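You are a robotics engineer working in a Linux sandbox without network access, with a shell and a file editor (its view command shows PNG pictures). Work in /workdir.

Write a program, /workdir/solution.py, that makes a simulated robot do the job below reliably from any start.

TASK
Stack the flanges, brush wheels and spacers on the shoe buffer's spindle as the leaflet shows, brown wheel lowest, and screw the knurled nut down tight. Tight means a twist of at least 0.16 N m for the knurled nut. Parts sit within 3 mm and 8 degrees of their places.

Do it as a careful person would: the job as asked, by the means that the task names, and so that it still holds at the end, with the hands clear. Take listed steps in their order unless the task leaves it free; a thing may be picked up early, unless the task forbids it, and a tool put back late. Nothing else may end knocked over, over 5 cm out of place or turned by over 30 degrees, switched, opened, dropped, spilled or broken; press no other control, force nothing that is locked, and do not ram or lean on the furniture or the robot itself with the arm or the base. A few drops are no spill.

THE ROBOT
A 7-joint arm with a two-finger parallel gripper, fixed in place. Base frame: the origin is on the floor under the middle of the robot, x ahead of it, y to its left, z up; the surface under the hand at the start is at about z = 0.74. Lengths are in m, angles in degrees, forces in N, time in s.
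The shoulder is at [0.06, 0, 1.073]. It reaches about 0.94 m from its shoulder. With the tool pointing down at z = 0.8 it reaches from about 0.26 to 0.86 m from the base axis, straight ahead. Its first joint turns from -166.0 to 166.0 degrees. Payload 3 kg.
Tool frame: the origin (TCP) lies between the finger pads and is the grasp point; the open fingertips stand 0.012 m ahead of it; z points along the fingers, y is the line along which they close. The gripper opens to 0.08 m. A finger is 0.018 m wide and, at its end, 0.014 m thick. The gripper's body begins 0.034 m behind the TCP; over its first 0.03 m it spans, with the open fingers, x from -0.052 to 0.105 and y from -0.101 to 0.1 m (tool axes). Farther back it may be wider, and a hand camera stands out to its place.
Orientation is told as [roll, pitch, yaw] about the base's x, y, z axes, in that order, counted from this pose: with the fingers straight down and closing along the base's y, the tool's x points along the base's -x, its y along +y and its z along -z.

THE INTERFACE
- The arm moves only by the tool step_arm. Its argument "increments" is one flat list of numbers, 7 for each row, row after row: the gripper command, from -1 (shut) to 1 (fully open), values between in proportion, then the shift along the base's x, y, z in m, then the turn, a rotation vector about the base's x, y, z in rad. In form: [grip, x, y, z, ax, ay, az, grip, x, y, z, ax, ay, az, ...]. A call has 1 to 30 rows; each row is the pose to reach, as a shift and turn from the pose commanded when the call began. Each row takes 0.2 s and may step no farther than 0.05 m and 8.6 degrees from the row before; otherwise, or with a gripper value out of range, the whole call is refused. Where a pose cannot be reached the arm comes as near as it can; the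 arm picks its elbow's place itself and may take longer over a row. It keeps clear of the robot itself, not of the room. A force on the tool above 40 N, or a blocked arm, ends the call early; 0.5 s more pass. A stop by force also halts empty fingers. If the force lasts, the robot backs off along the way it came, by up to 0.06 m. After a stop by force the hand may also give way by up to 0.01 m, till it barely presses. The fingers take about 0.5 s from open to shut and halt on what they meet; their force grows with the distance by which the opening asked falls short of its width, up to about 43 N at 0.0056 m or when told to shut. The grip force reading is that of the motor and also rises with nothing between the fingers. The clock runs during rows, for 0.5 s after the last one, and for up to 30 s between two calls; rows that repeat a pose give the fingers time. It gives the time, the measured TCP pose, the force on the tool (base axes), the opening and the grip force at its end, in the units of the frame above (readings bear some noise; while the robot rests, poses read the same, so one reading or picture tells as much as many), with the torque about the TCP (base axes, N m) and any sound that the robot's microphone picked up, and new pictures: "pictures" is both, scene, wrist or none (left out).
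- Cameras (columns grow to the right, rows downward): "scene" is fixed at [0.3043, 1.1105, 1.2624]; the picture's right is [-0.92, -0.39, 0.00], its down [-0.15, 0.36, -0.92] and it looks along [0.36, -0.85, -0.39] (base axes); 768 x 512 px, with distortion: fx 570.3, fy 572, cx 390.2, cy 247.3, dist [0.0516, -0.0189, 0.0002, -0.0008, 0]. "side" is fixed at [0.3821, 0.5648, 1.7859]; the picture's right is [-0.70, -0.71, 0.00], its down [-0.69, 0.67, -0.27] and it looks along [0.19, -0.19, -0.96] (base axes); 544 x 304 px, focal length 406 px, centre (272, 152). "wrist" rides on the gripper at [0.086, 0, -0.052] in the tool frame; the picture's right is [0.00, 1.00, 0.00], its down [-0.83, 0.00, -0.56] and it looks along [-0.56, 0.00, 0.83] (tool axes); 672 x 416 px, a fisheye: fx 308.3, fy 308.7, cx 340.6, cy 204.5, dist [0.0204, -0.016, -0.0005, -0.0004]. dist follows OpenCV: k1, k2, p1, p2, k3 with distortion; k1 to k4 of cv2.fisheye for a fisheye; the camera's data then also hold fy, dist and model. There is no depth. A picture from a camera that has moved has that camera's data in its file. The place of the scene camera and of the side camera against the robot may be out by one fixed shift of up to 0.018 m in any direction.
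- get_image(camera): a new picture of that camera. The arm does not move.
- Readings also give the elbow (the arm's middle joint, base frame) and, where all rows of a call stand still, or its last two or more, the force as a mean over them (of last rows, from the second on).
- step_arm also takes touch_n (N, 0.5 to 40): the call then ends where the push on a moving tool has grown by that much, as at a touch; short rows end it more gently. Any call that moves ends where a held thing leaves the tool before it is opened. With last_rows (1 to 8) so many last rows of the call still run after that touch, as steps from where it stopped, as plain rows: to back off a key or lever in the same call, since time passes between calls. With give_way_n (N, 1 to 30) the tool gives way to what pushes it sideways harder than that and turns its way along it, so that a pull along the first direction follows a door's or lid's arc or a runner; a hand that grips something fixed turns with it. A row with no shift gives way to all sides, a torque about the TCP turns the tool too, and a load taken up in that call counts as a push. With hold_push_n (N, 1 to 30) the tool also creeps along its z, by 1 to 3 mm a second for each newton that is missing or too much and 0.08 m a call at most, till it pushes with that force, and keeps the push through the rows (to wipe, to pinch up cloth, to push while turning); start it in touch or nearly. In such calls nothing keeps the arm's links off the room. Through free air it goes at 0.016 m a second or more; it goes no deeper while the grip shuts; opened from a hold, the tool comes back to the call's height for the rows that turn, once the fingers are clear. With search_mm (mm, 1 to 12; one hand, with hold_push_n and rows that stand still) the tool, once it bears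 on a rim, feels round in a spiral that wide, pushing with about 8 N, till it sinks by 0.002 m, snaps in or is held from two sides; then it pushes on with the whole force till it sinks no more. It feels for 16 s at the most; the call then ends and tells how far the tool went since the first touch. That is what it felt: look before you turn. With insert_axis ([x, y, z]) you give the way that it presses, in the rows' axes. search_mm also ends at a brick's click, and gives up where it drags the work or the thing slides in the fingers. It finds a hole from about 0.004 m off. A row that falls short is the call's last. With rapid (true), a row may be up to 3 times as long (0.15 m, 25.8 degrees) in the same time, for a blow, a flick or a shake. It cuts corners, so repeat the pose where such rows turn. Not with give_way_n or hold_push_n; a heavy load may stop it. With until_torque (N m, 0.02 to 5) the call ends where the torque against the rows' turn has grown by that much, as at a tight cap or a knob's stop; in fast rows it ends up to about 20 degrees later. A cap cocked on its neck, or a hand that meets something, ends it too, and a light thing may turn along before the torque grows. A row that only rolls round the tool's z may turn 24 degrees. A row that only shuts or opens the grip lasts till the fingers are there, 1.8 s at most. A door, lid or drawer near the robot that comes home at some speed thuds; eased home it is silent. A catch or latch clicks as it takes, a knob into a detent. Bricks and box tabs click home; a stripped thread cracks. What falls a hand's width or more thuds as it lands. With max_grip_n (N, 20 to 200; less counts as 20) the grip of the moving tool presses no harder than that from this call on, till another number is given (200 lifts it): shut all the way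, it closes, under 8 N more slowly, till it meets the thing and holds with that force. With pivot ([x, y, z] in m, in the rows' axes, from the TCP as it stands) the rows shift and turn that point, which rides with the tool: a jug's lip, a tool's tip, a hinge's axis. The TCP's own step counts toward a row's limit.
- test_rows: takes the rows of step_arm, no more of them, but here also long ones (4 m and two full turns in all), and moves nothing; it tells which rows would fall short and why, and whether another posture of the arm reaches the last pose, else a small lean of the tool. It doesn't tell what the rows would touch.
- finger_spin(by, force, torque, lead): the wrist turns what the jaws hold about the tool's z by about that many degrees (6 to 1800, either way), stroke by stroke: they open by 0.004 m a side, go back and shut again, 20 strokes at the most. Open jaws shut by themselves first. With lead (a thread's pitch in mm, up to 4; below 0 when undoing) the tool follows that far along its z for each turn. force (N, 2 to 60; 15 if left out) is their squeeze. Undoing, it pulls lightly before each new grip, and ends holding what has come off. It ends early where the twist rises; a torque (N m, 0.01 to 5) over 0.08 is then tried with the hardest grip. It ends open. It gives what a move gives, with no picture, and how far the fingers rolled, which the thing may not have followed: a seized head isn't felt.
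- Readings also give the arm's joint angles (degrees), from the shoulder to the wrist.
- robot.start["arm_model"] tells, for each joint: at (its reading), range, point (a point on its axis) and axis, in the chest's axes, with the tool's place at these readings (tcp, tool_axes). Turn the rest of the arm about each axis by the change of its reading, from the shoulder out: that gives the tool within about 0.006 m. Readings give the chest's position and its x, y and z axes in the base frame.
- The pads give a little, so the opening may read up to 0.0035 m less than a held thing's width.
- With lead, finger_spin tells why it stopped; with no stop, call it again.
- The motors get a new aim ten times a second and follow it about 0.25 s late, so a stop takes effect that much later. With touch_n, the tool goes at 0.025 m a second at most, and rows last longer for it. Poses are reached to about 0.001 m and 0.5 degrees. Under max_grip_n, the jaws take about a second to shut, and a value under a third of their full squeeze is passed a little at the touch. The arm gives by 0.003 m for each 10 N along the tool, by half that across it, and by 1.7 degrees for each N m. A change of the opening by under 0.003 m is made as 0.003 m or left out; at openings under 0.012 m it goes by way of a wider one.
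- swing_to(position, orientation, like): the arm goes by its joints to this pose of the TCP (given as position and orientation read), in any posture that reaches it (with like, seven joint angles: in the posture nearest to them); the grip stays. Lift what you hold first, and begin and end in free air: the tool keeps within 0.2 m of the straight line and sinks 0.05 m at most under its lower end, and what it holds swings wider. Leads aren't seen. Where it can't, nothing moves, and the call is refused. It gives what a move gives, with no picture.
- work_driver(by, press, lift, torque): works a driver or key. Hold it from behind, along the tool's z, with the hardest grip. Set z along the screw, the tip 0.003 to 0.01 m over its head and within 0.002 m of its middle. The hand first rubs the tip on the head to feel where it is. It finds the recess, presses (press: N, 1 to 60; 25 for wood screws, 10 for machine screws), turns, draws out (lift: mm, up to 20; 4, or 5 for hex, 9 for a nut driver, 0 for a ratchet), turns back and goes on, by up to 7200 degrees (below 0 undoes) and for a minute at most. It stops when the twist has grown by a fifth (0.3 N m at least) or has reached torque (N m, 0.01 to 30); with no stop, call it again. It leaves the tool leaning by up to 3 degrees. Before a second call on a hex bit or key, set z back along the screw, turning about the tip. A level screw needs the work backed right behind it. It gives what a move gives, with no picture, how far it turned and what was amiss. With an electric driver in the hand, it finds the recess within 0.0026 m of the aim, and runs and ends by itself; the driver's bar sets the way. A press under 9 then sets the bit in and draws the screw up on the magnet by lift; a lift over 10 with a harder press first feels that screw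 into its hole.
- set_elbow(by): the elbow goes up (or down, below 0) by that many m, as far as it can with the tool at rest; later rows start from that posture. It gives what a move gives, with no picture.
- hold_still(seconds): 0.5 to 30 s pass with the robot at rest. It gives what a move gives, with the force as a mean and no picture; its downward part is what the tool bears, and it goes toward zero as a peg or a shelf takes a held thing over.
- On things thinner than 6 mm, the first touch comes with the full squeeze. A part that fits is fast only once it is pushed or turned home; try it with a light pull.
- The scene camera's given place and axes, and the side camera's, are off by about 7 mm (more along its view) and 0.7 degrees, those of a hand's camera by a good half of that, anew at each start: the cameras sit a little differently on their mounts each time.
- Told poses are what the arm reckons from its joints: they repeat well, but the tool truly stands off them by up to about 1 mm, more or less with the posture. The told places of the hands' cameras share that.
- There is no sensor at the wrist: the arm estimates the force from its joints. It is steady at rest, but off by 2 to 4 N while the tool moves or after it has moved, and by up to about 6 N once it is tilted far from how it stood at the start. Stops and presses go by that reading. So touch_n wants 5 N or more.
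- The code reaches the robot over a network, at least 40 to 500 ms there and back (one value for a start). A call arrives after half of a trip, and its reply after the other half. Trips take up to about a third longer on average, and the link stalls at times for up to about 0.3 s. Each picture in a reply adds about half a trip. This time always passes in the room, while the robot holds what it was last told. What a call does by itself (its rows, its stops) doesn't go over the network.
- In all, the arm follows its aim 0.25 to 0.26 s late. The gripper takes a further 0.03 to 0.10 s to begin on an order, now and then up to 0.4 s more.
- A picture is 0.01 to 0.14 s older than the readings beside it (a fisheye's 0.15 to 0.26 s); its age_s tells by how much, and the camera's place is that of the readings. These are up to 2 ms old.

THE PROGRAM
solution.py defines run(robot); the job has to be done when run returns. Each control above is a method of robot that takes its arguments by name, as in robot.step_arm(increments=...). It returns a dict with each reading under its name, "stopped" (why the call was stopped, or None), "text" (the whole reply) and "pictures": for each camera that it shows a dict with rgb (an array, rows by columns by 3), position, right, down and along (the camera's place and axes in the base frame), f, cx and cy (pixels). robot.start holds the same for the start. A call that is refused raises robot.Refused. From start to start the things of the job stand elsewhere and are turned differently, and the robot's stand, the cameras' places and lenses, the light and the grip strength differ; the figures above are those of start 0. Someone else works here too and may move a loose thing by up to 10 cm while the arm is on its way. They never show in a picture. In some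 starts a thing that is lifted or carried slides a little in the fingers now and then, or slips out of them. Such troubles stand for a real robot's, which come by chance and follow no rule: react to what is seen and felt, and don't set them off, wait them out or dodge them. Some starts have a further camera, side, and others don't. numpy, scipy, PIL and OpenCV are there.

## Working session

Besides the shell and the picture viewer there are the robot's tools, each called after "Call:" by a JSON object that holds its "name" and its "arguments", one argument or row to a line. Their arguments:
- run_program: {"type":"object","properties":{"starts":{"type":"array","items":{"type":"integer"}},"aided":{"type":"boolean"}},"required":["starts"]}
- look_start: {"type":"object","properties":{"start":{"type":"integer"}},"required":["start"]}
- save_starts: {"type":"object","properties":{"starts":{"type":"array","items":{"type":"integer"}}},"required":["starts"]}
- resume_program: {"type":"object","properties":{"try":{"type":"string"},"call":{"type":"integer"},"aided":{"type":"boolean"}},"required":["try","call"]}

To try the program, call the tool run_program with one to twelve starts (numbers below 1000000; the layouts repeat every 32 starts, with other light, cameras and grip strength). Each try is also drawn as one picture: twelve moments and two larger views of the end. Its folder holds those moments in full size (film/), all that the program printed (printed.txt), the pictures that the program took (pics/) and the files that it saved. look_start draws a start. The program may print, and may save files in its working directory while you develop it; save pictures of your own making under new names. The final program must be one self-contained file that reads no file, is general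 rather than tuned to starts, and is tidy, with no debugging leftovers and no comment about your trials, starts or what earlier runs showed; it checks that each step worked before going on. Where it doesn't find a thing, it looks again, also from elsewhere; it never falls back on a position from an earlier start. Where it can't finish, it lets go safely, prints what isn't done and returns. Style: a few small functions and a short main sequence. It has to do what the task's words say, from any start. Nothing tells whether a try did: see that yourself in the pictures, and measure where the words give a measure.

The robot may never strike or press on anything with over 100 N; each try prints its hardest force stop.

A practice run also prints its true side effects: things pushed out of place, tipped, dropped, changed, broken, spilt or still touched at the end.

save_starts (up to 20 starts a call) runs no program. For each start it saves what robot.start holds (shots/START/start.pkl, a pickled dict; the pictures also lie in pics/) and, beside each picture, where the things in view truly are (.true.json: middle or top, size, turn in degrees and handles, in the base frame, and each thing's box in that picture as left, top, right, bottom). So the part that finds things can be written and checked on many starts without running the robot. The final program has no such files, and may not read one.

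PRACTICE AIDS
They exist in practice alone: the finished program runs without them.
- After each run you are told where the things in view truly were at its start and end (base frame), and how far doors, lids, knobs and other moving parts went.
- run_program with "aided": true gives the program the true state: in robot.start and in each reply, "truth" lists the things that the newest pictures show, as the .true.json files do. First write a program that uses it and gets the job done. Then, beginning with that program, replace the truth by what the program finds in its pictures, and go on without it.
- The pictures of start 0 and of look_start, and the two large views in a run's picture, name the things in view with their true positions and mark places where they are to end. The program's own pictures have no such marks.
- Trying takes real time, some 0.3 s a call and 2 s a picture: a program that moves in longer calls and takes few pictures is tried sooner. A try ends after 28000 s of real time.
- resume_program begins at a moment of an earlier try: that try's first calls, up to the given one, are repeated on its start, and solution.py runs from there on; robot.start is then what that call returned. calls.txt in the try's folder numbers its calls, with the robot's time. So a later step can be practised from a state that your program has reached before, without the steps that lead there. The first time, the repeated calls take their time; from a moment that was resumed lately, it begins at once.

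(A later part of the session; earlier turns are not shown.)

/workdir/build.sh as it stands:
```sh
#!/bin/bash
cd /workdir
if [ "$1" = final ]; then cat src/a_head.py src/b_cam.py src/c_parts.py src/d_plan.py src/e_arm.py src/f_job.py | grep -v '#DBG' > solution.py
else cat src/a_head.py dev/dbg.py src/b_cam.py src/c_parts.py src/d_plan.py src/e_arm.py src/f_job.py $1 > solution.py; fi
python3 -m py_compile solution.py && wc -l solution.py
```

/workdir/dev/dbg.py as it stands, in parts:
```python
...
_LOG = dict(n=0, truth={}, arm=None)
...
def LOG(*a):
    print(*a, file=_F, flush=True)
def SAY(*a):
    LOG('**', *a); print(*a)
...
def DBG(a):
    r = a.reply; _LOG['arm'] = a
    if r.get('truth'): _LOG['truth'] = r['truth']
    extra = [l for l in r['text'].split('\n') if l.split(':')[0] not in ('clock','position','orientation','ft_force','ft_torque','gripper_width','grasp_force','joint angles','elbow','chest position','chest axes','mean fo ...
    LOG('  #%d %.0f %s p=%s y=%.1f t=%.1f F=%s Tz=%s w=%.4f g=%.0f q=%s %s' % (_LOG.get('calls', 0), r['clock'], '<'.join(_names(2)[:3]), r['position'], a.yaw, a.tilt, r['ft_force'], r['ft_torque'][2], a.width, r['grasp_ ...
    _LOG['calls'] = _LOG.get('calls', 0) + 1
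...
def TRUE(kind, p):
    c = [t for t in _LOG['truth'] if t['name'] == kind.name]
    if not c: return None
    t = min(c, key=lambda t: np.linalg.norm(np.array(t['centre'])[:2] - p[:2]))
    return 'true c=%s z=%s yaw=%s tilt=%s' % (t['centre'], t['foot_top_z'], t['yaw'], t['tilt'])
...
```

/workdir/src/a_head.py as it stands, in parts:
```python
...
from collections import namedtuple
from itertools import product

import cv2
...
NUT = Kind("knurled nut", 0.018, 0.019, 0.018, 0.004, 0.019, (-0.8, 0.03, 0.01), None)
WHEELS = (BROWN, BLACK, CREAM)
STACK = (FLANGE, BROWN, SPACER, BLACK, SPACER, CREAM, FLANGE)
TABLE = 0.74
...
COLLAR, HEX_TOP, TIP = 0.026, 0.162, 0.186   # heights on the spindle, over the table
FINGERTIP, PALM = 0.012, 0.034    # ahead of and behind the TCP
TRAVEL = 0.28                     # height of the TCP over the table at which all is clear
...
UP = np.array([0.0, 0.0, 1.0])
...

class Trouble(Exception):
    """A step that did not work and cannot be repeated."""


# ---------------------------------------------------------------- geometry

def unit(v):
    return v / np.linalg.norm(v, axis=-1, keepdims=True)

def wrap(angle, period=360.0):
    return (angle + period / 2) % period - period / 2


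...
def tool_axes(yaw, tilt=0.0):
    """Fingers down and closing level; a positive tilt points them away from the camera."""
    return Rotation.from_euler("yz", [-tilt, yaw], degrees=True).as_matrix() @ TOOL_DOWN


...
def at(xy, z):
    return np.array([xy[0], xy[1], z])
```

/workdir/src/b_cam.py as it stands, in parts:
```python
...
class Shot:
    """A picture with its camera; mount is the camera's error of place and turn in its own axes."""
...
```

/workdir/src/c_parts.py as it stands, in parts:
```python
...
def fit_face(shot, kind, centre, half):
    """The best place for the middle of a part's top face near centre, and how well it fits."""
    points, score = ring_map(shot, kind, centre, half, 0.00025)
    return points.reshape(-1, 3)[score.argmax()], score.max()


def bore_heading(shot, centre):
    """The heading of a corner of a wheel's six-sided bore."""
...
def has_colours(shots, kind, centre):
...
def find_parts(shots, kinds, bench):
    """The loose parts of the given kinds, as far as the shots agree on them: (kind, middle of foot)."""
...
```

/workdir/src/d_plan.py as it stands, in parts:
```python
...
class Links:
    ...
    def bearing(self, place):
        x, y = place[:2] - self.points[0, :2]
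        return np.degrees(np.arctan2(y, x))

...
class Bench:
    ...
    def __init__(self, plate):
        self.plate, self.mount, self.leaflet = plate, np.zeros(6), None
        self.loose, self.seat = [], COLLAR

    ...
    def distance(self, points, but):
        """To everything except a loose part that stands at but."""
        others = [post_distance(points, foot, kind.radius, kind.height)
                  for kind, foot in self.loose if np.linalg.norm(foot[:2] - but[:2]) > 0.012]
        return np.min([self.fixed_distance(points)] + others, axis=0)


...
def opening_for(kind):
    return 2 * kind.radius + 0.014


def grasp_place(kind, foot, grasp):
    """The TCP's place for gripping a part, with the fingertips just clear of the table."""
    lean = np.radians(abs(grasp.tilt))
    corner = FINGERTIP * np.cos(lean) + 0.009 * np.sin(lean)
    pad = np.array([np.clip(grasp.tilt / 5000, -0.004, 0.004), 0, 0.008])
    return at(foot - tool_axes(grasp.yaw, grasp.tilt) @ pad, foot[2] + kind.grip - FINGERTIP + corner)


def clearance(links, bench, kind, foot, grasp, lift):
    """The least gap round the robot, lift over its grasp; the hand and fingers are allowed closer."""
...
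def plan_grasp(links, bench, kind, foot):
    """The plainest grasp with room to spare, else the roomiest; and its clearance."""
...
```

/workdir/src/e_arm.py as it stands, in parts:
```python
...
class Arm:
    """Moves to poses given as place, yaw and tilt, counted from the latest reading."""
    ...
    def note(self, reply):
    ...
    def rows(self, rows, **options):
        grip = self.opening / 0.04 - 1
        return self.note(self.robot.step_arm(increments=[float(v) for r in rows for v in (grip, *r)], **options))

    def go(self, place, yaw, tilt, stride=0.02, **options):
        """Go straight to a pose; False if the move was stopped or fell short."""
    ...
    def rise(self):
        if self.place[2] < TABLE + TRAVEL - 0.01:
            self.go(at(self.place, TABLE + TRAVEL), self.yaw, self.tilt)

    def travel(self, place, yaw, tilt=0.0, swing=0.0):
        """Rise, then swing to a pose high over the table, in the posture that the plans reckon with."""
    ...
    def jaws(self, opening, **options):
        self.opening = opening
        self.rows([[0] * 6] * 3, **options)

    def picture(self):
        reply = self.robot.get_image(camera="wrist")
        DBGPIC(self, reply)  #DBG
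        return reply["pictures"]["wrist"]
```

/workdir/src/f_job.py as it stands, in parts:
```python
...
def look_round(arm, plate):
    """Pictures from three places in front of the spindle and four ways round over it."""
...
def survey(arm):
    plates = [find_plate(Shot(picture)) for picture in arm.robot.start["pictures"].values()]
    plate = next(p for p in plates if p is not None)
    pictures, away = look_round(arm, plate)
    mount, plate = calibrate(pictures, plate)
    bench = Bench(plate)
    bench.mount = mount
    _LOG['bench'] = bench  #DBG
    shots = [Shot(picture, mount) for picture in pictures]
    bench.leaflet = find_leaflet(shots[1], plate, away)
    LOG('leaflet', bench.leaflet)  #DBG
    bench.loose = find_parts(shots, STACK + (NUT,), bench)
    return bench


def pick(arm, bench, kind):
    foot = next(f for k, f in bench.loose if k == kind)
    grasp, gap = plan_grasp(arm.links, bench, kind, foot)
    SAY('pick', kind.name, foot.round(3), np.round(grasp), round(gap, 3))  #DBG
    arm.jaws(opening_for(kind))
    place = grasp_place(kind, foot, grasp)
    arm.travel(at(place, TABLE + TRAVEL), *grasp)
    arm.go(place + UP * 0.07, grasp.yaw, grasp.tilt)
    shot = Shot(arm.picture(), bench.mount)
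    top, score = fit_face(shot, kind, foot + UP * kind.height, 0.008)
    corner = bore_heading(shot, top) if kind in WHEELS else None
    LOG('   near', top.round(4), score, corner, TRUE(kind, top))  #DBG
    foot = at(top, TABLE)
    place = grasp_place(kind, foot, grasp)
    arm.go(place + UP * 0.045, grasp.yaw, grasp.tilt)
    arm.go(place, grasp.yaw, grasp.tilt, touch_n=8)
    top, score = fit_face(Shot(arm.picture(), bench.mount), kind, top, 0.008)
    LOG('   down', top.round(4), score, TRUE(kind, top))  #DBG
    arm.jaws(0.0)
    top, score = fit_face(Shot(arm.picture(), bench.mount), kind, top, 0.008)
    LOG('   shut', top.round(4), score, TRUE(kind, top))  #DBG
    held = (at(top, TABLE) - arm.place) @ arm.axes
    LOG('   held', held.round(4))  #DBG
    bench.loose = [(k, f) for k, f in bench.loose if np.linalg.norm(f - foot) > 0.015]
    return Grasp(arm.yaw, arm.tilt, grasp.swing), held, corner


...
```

View /workdir/runs/007_start29/film.png

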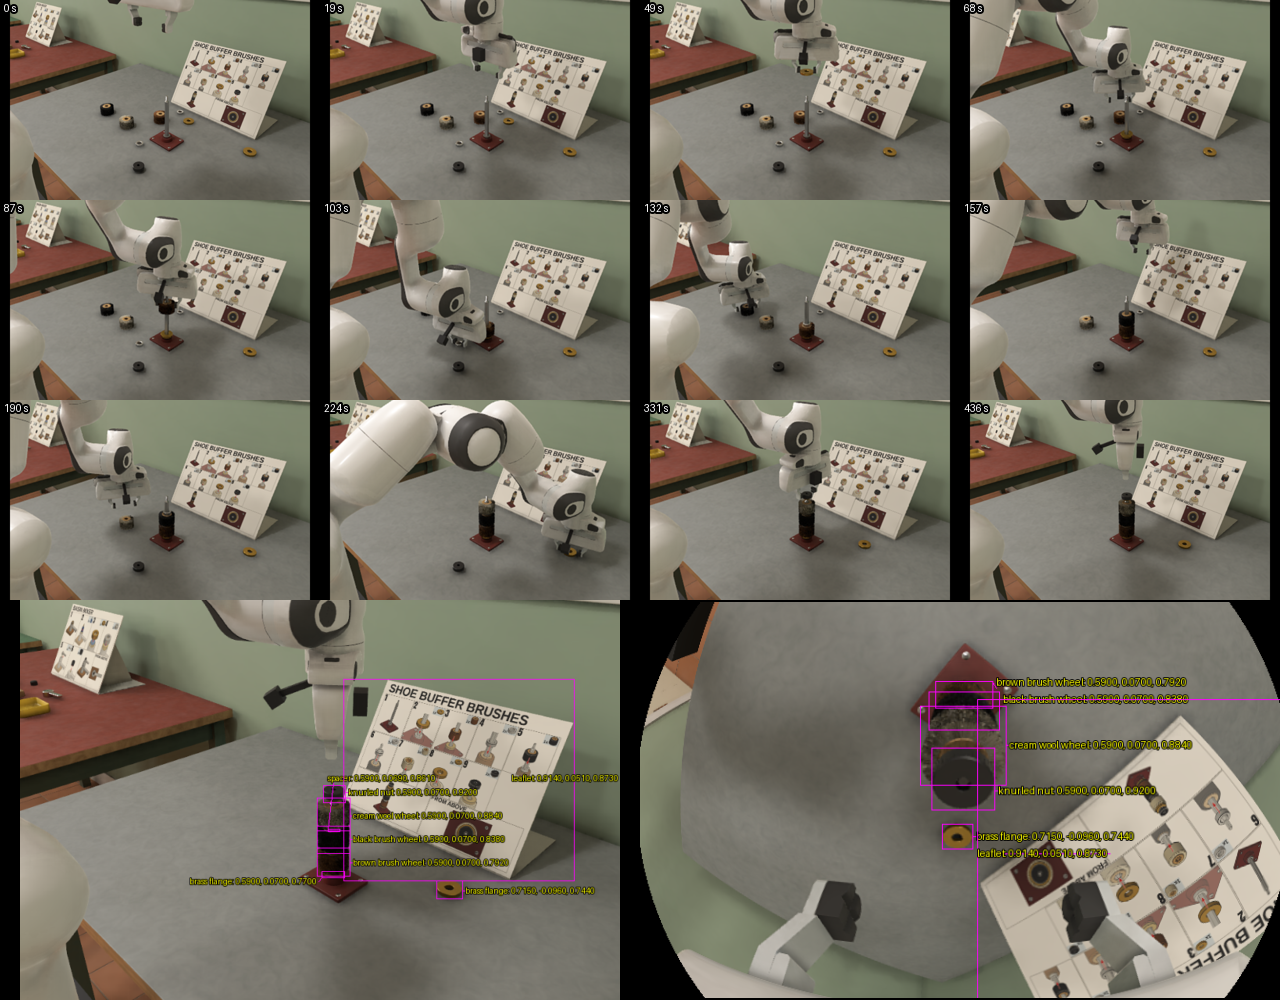

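```bash
cd /workdir && grep -E '^   (near|down|shut|held|over|seat)|jaws<pick|go<thread_on' runs/007_start29/log.txt | sed 's/np.float64//g' | cut -c1-150 | sed -n '10,64p'; grep -n "finger_spin" runs/007_start29/calls.txt
```

```text
   seat 0.034 [(0.5), (0.55), (0.58), (0.6), (0.61), (0.57), (0.45)] true c=[0.59, 0.07, 0.77] z=[0.766, 0.774] yaw=18.0 tilt=0
  #33 61 jaws<pick<thread_on p=[0.591, 0.0714, 0.9608] y=37.2 t=-0.2 F=[0.5, -1.0, 0.8] Tz=-0.07 w=0.0699 g=0 q=[6, 6, 1, 128, 0, 46, -29] 
   near [0.671  0.1834 0.776 ] 0.7372986959776361 18.839993 true c=[0.672, 0.183, 0.758] z=[0.74, 0.776] yaw=-12.0 tilt=0
   down [0.671  0.1834 0.776 ] 0.4492110584754424 true c=[0.672, 0.183, 0.758] z=[0.74, 0.776] yaw=-12.0 tilt=0
  #41 74 jaws<pick<thread_on p=[0.6702, 0.1834, 0.771] y=47.1 t=-0.1 F=[0.0, 0.1, 0.5] Tz=0.2 w=0.0562 g=36 q=[16, 41, 1, 106, -2, 33, -29] 
   shut [0.6702 0.1842 0.776 ] 0.4415880583425485 true c=[0.671, 0.184, 0.758] z=[0.74, 0.776] yaw=-12.0 tilt=0
   held [-0.0006  0.0007  0.031 ]
   over [0.5883 0.0712 0.9714] [-0.0015 -0.0005  0.    ] 0.4301207632935019 true c=[0.591, 0.071, 0.953] z=[0.935, 0.971] yaw=-25.0 tilt=0
  #47 87 go<thread_on p=[0.5892, 0.07, 0.8979] y=28.5 t=-0.1 F=[-2.5, 1.2, 1.2] Tz=0.11 w=0.0559 g=35 q=[9, 13, -2, 130, 1, 37, -22] 
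  #50 90 go<thread_on p=[0.5896, 0.0705, 0.961] y=28.5 t=-0.0 F=[0.0, -1.1, 0.6] Tz=-0.03 w=0.0802 g=0 q=[9, 6, -2, 129, 0, 45, -21] 
   seat 0.07 [(0.39), (0.45), (0.47), (0.48), (0.47), (0.39), (0.26)] true c=[0.59, 0.07, 0.792] z=[0.774, 0.81] yaw=-29.0 tilt=0
  #52 92 jaws<pick<thread_on p=[0.5896, 0.0704, 0.9609] y=29.0 t=-0.0 F=[0.3, -0.6, 0.8] Tz=-0.05 w=0.0422 g=0 q=[9, 6, -2, 129, 0, 45, -21] 
   near [0.5045 0.1247 0.75  ] 0.7710638706218118 None true c=[0.505, 0.124, 0.745] z=[0.74, 0.75] yaw=-160.0 tilt=0
   down [0.5047 0.1252 0.75  ] 0.5879031746756925 true c=[0.505, 0.124, 0.745] z=[0.74, 0.75] yaw=-160.0 tilt=0
  #60 103 jaws<pick<thread_on p=[0.5046, 0.1243, 0.7543] y=15.7 t=-0.1 F=[0.0, -0.5, 0.8] Tz=0.13 w=0.0266 g=37 q=[15, 26, 0, 142, 0, 12, 0] 
   shut [0.5047 0.1254 0.75  ] 0.5461148371313893 true c=[0.505, 0.124, 0.745] z=[0.74, 0.75] yaw=-160.0 tilt=0
   held [-0.0004  0.0011  0.0143]
   over [0.5912 0.0696 0.9459] [ 0.0005 -0.0008  0.    ] 0.4615295778004993 true c=[0.591, 0.069, 0.941] z=[0.936, 0.946] yaw=-168.0 tilt=0
  #66 116 go<thread_on p=[0.5895, 0.0699, 0.8975] y=7.7 t=-0.4 F=[0.0, 0.2, -0.1] Tz=0.11 w=0.0262 g=36 q=[10, 13, -2, 130, 1, 37, 0] 
  #69 120 go<thread_on p=[0.5887, 0.0699, 0.9606] y=7.7 t=-0.0 F=[0.9, -0.2, 0.0] Tz=0.0 w=0.0802 g=0 q=[10, 6, -2, 129, 0, 45, 0] 
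   seat 0.08 [(0.46), (0.55), (0.57), (0.59), (0.57), (0.41), (0.26)] true c=[0.59, 0.07, 0.815] z=[0.81, 0.82] yaw=-171.0 tilt=0
  #71 122 jaws<pick<thread_on p=[0.5888, 0.0699, 0.9605] y=7.7 t=-0.0 F=[0.8, -0.1, 0.0] Tz=-0.01 w=0.0699 g=0 q=[10, 6, -2, 129, 0, 45, 0] 
   near [0.558  0.3947 0.776 ] 0.793390577526331 27.230999 true c=[0.559, 0.395, 0.758] z=[0.74, 0.776] yaw=-62.0 tilt=0
   down [0.558  0.3944 0.776 ] 0.5149721741962446 true c=[0.559, 0.395, 0.758] z=[0.74, 0.776] yaw=-62.0 tilt=0
  #79 133 jaws<pick<thread_on p=[0.5582, 0.3949, 0.7712] y=68.4 t=0.3 F=[-0.1, -0.5, 0.5] Tz=0.11 w=0.0555 g=36 q=[38, 41, 0, 106, 0, 32, -30] 
   shut [0.5575 0.3947 0.776 ] 0.5150152854144143 true c=[0.559, 0.395, 0.758] z=[0.74, 0.776] yaw=-62.0 tilt=0
   held [0.0006 0.0007 0.0312]
   over [0.5891 0.0696 0.9728] [ 0.     -0.0005  0.    ] 0.5117138796860802 true c=[0.59, 0.069, 0.955] z=[0.936, 0.973] yaw=-89.0 tilt=0
  #85 148 go<thread_on p=[0.5901, 0.0705, 0.8963] y=41.4 t=0.3 F=[0.1, -0.1, -0.6] Tz=0.27 w=0.0555 g=36 q=[17, 13, -9, 131, 4, 36, -36] 
  #88 151 go<thread_on p=[0.5904, 0.0706, 0.9608] y=41.4 t=0.3 F=[0.2, -0.3, -0.4] Tz=0.01 w=0.0794 g=0 q=[17, 6, -10, 128, 2, 45, -35] 
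   seat 0.11599999999999999 [(0.41), (0.51), (0.55), (0.57), (0.53), (0.36), (0.22)] true c=[0.59, 0.07, 0.838] z=[0.82, 0.856] yaw=-91.0 tilt=0
  #90 153 jaws<pick<thread_on p=[0.5904, 0.0706, 0.9606] y=41.8 t=0.3 F=[-0.1, 0.0, -0.5] Tz=0.0 w=0.0414 g=0 q=[17, 6, -10, 128, 2, 45, -36] 
   near [0.7742 0.1669 0.75  ] 0.8255680398817596 None true c=[0.775, 0.166, 0.745] z=[0.74, 0.75] yaw=134.0 tilt=0
   down [0.7747 0.1669 0.75  ] 0.6634850890380182 true c=[0.775, 0.166, 0.745] z=[0.74, 0.75] yaw=134.0 tilt=0
  #98 166 jaws<pick<thread_on p=[0.7739, 0.1667, 0.7542] y=23.4 t=-0.1 F=[-0.2, -1.2, -0.6] Tz=0.03 w=0.0270 g=36 q=[13, 58, 1, 76, 0, 46, -10] 
   shut [0.774  0.1674 0.75  ] 0.6413799548173414 true c=[0.775, 0.166, 0.745] z=[0.74, 0.75] yaw=134.0 tilt=0
   held [-0.0004  0.0005  0.0142]
   over [0.5895 0.0708 0.9464] [-0.0002 -0.0003  0.    ] 0.46791387298291454 true c=[0.59, 0.07, 0.815] z=[0.81, 0.82] yaw=-171.0 tilt=0
  #104 178 go<thread_on p=[0.5895, 0.07, 0.8969] y=17.8 t=-0.1 F=[-0.3, 0.1, -0.1] Tz=0.0 w=0.0270 g=36 q=[8, 13, -1, 130, 0, 37, -11] 
  #107 182 go<thread_on p=[0.5897, 0.0703, 0.9607] y=17.9 t=-0.1 F=[0.0, 0.3, -0.4] Tz=-0.03 w=0.0802 g=0 q=[8, 6, -1, 128, 0, 46, -10] 
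   seat 0.126 [(0.21), (0.42), (0.55), (0.58), (0.58), (0.38), (0.22)] true c=[0.59, 0.07, 0.815] z=[0.81, 0.82] yaw=-171.0 tilt=0
  #109 184 jaws<pick<thread_on p=[0.5897, 0.0702, 0.9606] y=17.9 t=-0.1 F=[0.0, 0.4, -0.4] Tz=-0.02 w=0.0699 g=0 q=[8, 6, -1, 128, 0, 46, -10] 
   near [0.5502 0.2534 0.776 ] 0.4113514248194473 41.429287 true c=[0.551, 0.252, 0.758] z=[0.74, 0.776] yaw=-48.0 tilt=0
   down [0.5505 0.2529 0.776 ] 0.33844564897769225 true c=[0.551, 0.252, 0.758] z=[0.74, 0.776] yaw=-48.0 tilt=0
  #117 196 jaws<pick<thread_on p=[0.5504, 0.2534, 0.7713] y=57.1 t=-0.3 F=[-0.5, -1.3, 0.3] Tz=0.01 w=0.0559 g=36 q=[20, 32, 6, 125, -8, 24, -24] 
   shut [0.55   0.2537 0.776 ] 0.3092444281962423 true c=[0.551, 0.253, 0.758] z=[0.74, 0.776] yaw=-48.0 tilt=0
   held [-0.0002  0.0005  0.0313]
   over [0.5891 0.0728 0.9722] [-0.0008 -0.0003  0.    ] 0.23413040004117947 true c=[0.59, 0.072, 0.954] z=[0.936, 0.973] yaw=-92.0 tilt=0
  #123 209 go<thread_on p=[0.5899, 0.0704, 0.8978] y=15.6 t=-0.4 F=[-0.2, 0.0, -0.6] Tz=0.12 w=0.0555 g=35 q=[7, 13, 1, 130, 0, 38, -8] 
  #126 212 go<thread_on p=[0.5895, 0.0699, 0.9611] y=15.9 t=-0.4 F=[-0.3, -0.8, -0.6] Tz=0.07 w=0.0794 g=0 q=[7, 6, 1, 128, 0, 46, -8] 
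   seat 0.162 [(0.04), (0.19), (0.32), (0.3), (0.24), (0.2), (0.07)] true c=[0.59, 0.07, 0.884] z=[0.866, 0.902] yaw=-93.0 tilt=0
  #128 214 jaws<pick<thread_on p=[0.5895, 0.0698, 0.9611] y=15.9 t=-0.4 F=[-0.4, -0.8, -0.6] Tz=0.08 w=0.0574 g=0 q=[7, 6, 1, 128, 0, 46, -8] 
   near [ 0.7385 -0.1788  0.748 ] 0.7652633943331679 None true c=[0.739, -0.18, 0.744] z=[0.74, 0.748] yaw=-24.0 tilt=0
   down [ 0.7382 -0.1788  0.748 ] 0.5243253315268777 true c=[0.739, -0.18, 0.744] z=[0.74, 0.748] yaw=-24.0 tilt=0
  #136 226 jaws<pick<thread_on p=[0.7385, -0.1786, 0.7537] y=15.2 t=-0.0 F=[-0.6, -0.6, 0.6] Tz=0.01 w=0.0429 g=36 q=[-14, 53, 0, 87, 0, 41, -30] 
163:163 330.6 s finger_spin
165:165 393.8 s finger_spin
167:167 432.5 s finger_spin
```

```bash
cd /workdir && cat > dev/e4.py <<'EOF'

def run(robot):
    arm = Arm(robot); arm.opening=0.054
    ax=np.array([0.5898,0.0708])
    arm.go(at(ax,0.933), arm.yaw, 0.0)
    arm.jaws(0.0); arm.note(robot.hold_still(seconds=1)); t0=arm.reply['ft_torque'][2]
    def yaw():
        arm.picture(); return [ (t['yaw'],t['foot_top_z']) for t in _LOG['truth'] if 'nut' in t['name']]
    print('start',arm.yaw,t0,yaw())
    for i in range(26):
        arm.rows([[0,0,0,0,0,-np.radians(1 if i<10 else 3)]]*3)
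        print(i,'%.1f'%arm.yaw,'%.2f'%(arm.reply['ft_torque'][2]-t0),yaw() if i%2 else '',[l for l in arm.reply['text'].split('\n') if 'heard' in l])
    arm.jaws(0.08); print(arm.reply['ft_torque'][2]-t0); arm.rise()
EOF
./build.sh dev/e4.py
```

```text
650 solution.py
```

Call:
{"name": "resume_program", "arguments": {
  "try": "007_start29",
  "call": 167,
  "aided": true
}}

```text
start 29: the program ran to its end; ended at 476 s after 45 calls; force stops 0; side effects: none; picture: runs/008_start29/film.png
truly, at the start (base frame, m): brass flange middle [0.747, 0.095, 0.744], turned 25.0 degrees; brown brush wheel middle [0.672, 0.183, 0.758], turned -12.0 degrees; spacer middle [0.505, 0.124, 0.745], turned -160.0 degrees; black brush wheel middle [0.559, 0.395, 0.758], turned -62.0 degrees; spacer middle [0.775, 0.166, 0.745], turned 134.0 degrees; cream wool wheel middle [0.551, 0.252, 0.758], turned -48.0 degrees; brass flange middle [0.739, -0.18, 0.744], turned -24.0 degrees; knurled nut middle [0.418, 0.029, 0.749], turned -76.0 degrees
truly, at the end (base frame, m): brass flange middle [0.59, 0.07, 0.77], turned 18.0 degrees; brown brush wheel middle [0.59, 0.07, 0.792], turned -29.0 degrees; spacer middle [0.59, 0.07, 0.815], turned -171.0 degrees; black brush wheel middle [0.59, 0.07, 0.838], turned -91.0 degrees; spacer middle [0.59, 0.069, 0.861], turned 128.0 degrees; cream wool wheel middle [0.59, 0.07, 0.884], turned -93.0 degrees; brass flange middle [0.715, -0.096, 0.744], turned -3.0 degrees; knurled nut middle [0.59, 0.07, 0.92], turned 158.0 degrees; leaflet middle [0.914, 0.051, 0.873], turned -90.0 degrees
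start -50.39982546698619 0.07 [(159.0, [0.911, 0.93])]
0 -50.9 0.29  []
1 -51.8 0.38 [(158.0, [0.911, 0.93])] []
2 -52.5 0.47  []
3 -53.5 0.51 [(158.0, [0.911, 0.93])] []
4 -54.4 0.74  []
5 -55.1 0.76 [(158.0, [0.911, 0.93])] []
6 -56.2 0.76  []
7 -57.2 0.70 [(158.0, [0.911, 0.93])] []
8 -58.5 0.62  []
9 -59.5 0.63 [(158.0, [0.911, 0.93])] []
10 -62.7 0.53  []
11 -65.6 0.44 [(158.0, [0.911, 0.93])] []
12 -68.9 0.43  []
13 -71.9 0.32 [(158.0, [0.911, 0.93])] []
14 -75.1 0.28  []
15 -78.3 0.09 [(158.0, [0.911, 0.93])] []
16 -80.8 0.35  []
17 -83.6 0.61 [(158.0, [0.911, 0.93])] []
18 -86.1 0.65  []
19 -89.4 0.43 [(158.0, [0.911, 0.93])] []
20 -92.4 0.52  []
21 -95.6 0.58 [(158.0, [0.911, 0.93])] []
22 -98.9 0.52  []
23 -101.9 0.36 [(158.0, [0.911, 0.93])] []
24 -105.2 0.17  []
25 -108.3 0.08 [(158.0, [0.911, 0.93])] []
0.01999999999999999
```

```bash
cd /workdir && python3 - <<'EOF'
s=open('src/a_head.py').read()
s=s.replace('''class Trouble(Exception):
    """A step that did not work and cannot be repeated."""
''','''class Trouble(Exception):
    """A step did not work."""


def need(condition, otherwise):
    if not condition:
        raise Trouble(otherwise)
''')
open('src/a_head.py','w').write(s)
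s=open('src/d_plan.py').read()
s+='''

def plan_rest(links, bench, kind, held):
    """A free place among the known ones, with a yaw to set a part down there, for a plain grasp later."""
    later = copy(bench)
    later.seat = HEX_TOP
    best = (0.0, None, None)
    for (a, b), share, turn in product(combinations(bench.known, 2), (0, 0.33, 0.67, 1), (0, 60, 120)):
        foot = a + share * (b - a)
        grasp = held._replace(yaw=links.bearing(foot) + turn, swing=0)
        gap = min(0.04, later.distance(foot + UP * 0.01, foot + 1) - kind.radius - 0.02)
        for way, lift in product((grasp, grasp._replace(tilt=0)), (0, 0.1, 0.26)):
            if gap > best[0]:
                gap = min(gap, clearance(links, later, kind, foot, way, lift))
        if gap > best[0]:
            best = (gap, foot, grasp)
    return best[1:]
'''
s=s.replace("self.loose, self.seat = [], COLLAR","self.loose, self.known, self.todo, self.seat = [], [], list(STACK) + [NUT], COLLAR")
open('src/d_plan.py','w').write(s)
s=open('src/a_head.py').read().replace("from itertools import product\n","from copy import copy\nfrom itertools import combinations, product\n")
open('src/a_head.py','w').write(s)
s=open('src/f_job.py').read()
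s=s[:s.index('def pick')].replace("    bench.loose = find_parts(shots, STACK + (NUT,), bench)\n","    bench.loose = find_parts(shots, bench.todo, bench)\n    bench.known = [foot for _, foot in bench.loose]\n")
s+='''def look_again(arm, bench):
    arm.jaws(0.08)
    pictures, _ = look_round(arm, bench.plate)
    bench.loose = find_parts([Shot(picture, bench.mount) for picture in pictures], bench.todo, bench)


def see_face(arm, bench, kind, foot):
    """Look closely at a part expected with its foot there: the foot's middle and the bore's heading."""
    shot = Shot(arm.picture(), bench.mount)
    top, score = fit_face(shot, kind, foot + UP * kind.height, 0.008)
    LOG('   face', top.round(4), (top - foot).round(4), round(score, 2), has_colours([shot], kind, top), TRUE(kind, top))  #DBG
    need(score > 0.17, f"the {kind.name} is not where it was")
    return top - UP * kind.height, bore_heading(shot, top)


def pick(arm, bench, kind, foot):
    """Grip a part; returns the grasp and the way from the TCP to its foot in the tool's axes."""
    grasp, gap = plan_grasp(arm.links, bench, kind, foot)
    need(grasp, f"no room to grip the {kind.name}")
    LOG('** pick', kind.name, foot.round(3), np.round(grasp), round(gap, 3))  #DBG
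    bench.loose = [(k, f) for k, f in bench.loose if f is not foot]
    arm.jaws(opening_for(kind))
    place = grasp_place(kind, foot, grasp)
    need(arm.travel(at(place, TABLE + TRAVEL), *grasp), "the arm did not get there")
    need(arm.go(place + UP * 0.07, *grasp[:2], touch_n=10), "the arm met something")
    foot, _ = see_face(arm, bench, kind, foot)
    place = grasp_place(kind, foot, grasp)
    arm.go(place + UP * 0.055, *grasp[:2], touch_n=10)
    need(arm.go(place, *grasp[:2], touch_n=10), "the fingers met something")
    seen, _ = see_face(arm, bench, kind, foot)
    need(np.linalg.norm(seen - foot) < 0.004, f"the {kind.name} has moved")
    arm.jaws(0.0)
    need(abs(arm.width - 2 * kind.radius) < 0.004, f"the {kind.name} is not in the fingers")
    foot, corner = see_face(arm, bench, kind, seen)
    return grasp._replace(yaw=arm.yaw, tilt=arm.tilt), (foot - arm.place) @ arm.axes, corner - arm.yaw


def holds(arm, kind):
    return abs(arm.width - 2 * kind.radius) < 0.006


def set_aside(arm, bench, kind, grasp, held):
    """Put the held part down where it is easy to take."""
    foot, grasp = plan_rest(arm.links, bench, kind, grasp)
    need(grasp, f"no free place for the {kind.name}")
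    LOG('** aside', kind.name, foot.round(3), np.round(grasp))  #DBG
    place = foot - tool_axes(*grasp[:2]) @ held
    need(arm.travel(at(place, TABLE + TRAVEL), *grasp) and holds(arm, kind), f"the {kind.name} slipped out")
    arm.go(place + UP * 0.015, *grasp[:2], touch_n=10)
    arm.go(place - UP * 0.001, *grasp[:2], stride=0.002, touch_n=6)
    need(holds(arm, kind), f"the {kind.name} slipped out")
    arm.jaws(opening_for(kind))
    arm.rise()
    bench.loose.append((kind, foot))


def carry_over(arm, bench, kind, grasp, held, corner):
    """Bring the held part just over the spindle's tip, in line with it."""
    turn = wrap(grasp.yaw - arm.links.bearing(arm.place) - 45) + 45
    yaw = arm.links.bearing(bench.plate) + np.clip(turn, -60, 150)
    if kind in WHEELS:
        yaw += wrap(bench.plate[2] - corner - yaw, 60)
    place = at(bench.plate, TABLE + TIP + 0.016) - tool_axes(yaw, grasp.tilt) @ held
    there = arm.travel(at(place, TABLE + TRAVEL), yaw, grasp.tilt) and arm.go(place, yaw, grasp.tilt)
    need(there and holds(arm, kind), f"the {kind.name} slipped out")
    guess = arm.place + arm.axes @ held
    shot = Shot(arm.picture(), bench.mount)
    fits = [fit_face(shot, kind, guess + UP * (kind.height + dz), 0.016) for dz in np.arange(-12, 5, 2) / 1000]
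    LOG('   scan', ' '.join('%.2f' % f[1] for f in fits), 'expected', guess.round(4), 'at0', ((fits[6][0] - guess - UP * kind.height) @ arm.axes * 1000).round(1), TRUE(kind, guess))  #DBG
    top = fits[6][0] if np.linalg.norm(fits[6][0][:2] - guess[:2]) < 0.002 else max(fits, key=lambda f: f[1])[0]
    if np.linalg.norm(top - guess - UP * kind.height) > 0.002:  #DBG
        SAY('SLID', kind.name, _LOG['n'] - 1, (top - guess - UP * kind.height).round(4))  #DBG
    if kind in WHEELS:
        LOG('   hex', wrap(bench.plate[2] - bore_heading(shot, top), 60))  #DBG
    return yaw, (top - UP * kind.height - arm.place) @ arm.axes


def is_seated(arm, bench, kind):
    shot = Shot(arm.picture(), bench.mount)
    scores = [fit_face(shot, kind, at(bench.plate, TABLE + bench.seat + kind.height + dz), 0.001)[1] for dz in np.arange(-8, 9, 2) / 1000]
    LOG('   seat', kind.name, np.round(scores, 2), TRUE(kind, bench.plate))  #DBG
    return max(scores[3:6]) > max(0.17, 0.9 * max(scores))


def thread_on(arm, bench, kind, grasp, held, corner):
    yaw, held = carry_over(arm, bench, kind, grasp, held, corner)
    place = at(bench.plate, TABLE + bench.seat + 0.001) - tool_axes(yaw, grasp.tilt) @ held
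    place[2] = max(place[2], TABLE + TIP - PALM + 0.005)
    arm.go(at(place, arm.place[2] - 0.004), yaw, grasp.tilt)
    if not arm.go(place, yaw, grasp.tilt, stride=0.003, touch_n=10):
        SAY('STUCK', kind.name, _LOG['n'], arm.place + arm.axes @ held, arm.width)  #DBG
        arm.picture()  #DBG
        if holds(arm, kind) and (arm.place + arm.axes @ held)[2] > TABLE + HEX_TOP + 0.001:
            set_aside(arm, bench, kind, grasp, held)
            return False
    arm.jaws(0.08)
    arm.go(at(place, TABLE + TIP + 0.035), yaw, grasp.tilt)
    need(is_seated(arm, bench, kind), f"the {kind.name} is not on its seat")
    return True


def screw_on(arm, bench, kind, grasp, held, corner):
    if abs(grasp.tilt) > 2:
        set_aside(arm, bench, kind, grasp, held)
        return False
    yaw, held = carry_over(arm, bench, NUT, grasp, held, corner)
    place = at(bench.plate, TABLE + TIP - 0.012) - tool_axes(yaw) @ held
    arm.go(at(place, arm.place[2] - 0.004), yaw, 0)
    arm.go(place, yaw, 0, stride=0.001, touch_n=6)
    need(holds(arm, NUT), "the nut slipped out")
    LOG('   nut foot', (arm.place + arm.axes @ held).round(4))  #DBG
    if (arm.place + arm.axes @ held)[2] > TABLE + TIP - 0.005:
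        arm.rows([[0] * 6] * 10, hold_push_n=8, search_mm=3)
        LOG('   nut foot', (arm.place + arm.axes @ held).round(4))  #DBG
    arm.picture()  #DBG
    LOG(TRUE(NUT, bench.plate))  #DBG
    for _ in range(8):
        arm.note(arm.robot.finger_spin(by=1800, lead=1.25, torque=0.3))
        arm.picture()  #DBG
        LOG(TRUE(NUT, bench.plate))  #DBG
        if "torque asked" in (arm.reply["stopped"] or ""):
            break
    arm.jaws(0.08)
    arm.go(at(place, TABLE + TIP + 0.035), arm.yaw, 0)
    need(is_seated(arm, bench, kind), f"the {kind.name} is not on its seat")
    return True


def fit_next(arm, bench):
    kind = bench.todo[0]
    for _ in range(4):
        try:
            feet = [foot for k, foot in bench.loose if k == kind]
            need(feet, f"the {kind.name} is not to be seen")
            hold = pick(arm, bench, kind, feet[0])
            if (screw_on if kind == NUT else thread_on)(arm, bench, kind, *hold):
                bench.seat += bench.todo.pop(0).height
                return
        except Trouble as trouble:
            SAY(trouble, 'call', _LOG['calls'], 'pic', _LOG['n'], 'at', arm.place.round(3))
            arm.jaws(0.08)
            look_again(arm, bench)
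            SAY('  ', [(t['centre'], t['tilt']) for t in _LOG['truth'] if t['name'] == kind.name])  #DBG
    raise Trouble(f"could not fit the {kind.name}")


def run(robot):
    arm = Arm(robot)
    bench = survey(arm)
    try:
        while bench.todo:
            fit_next(arm, bench)
        print("Done")
    except Trouble as trouble:
        print("Not done:", trouble)
    arm.rise()
'''
open('src/f_job.py','w').write(s)
EOF
./build.sh
```

```text
737 solution.py
```

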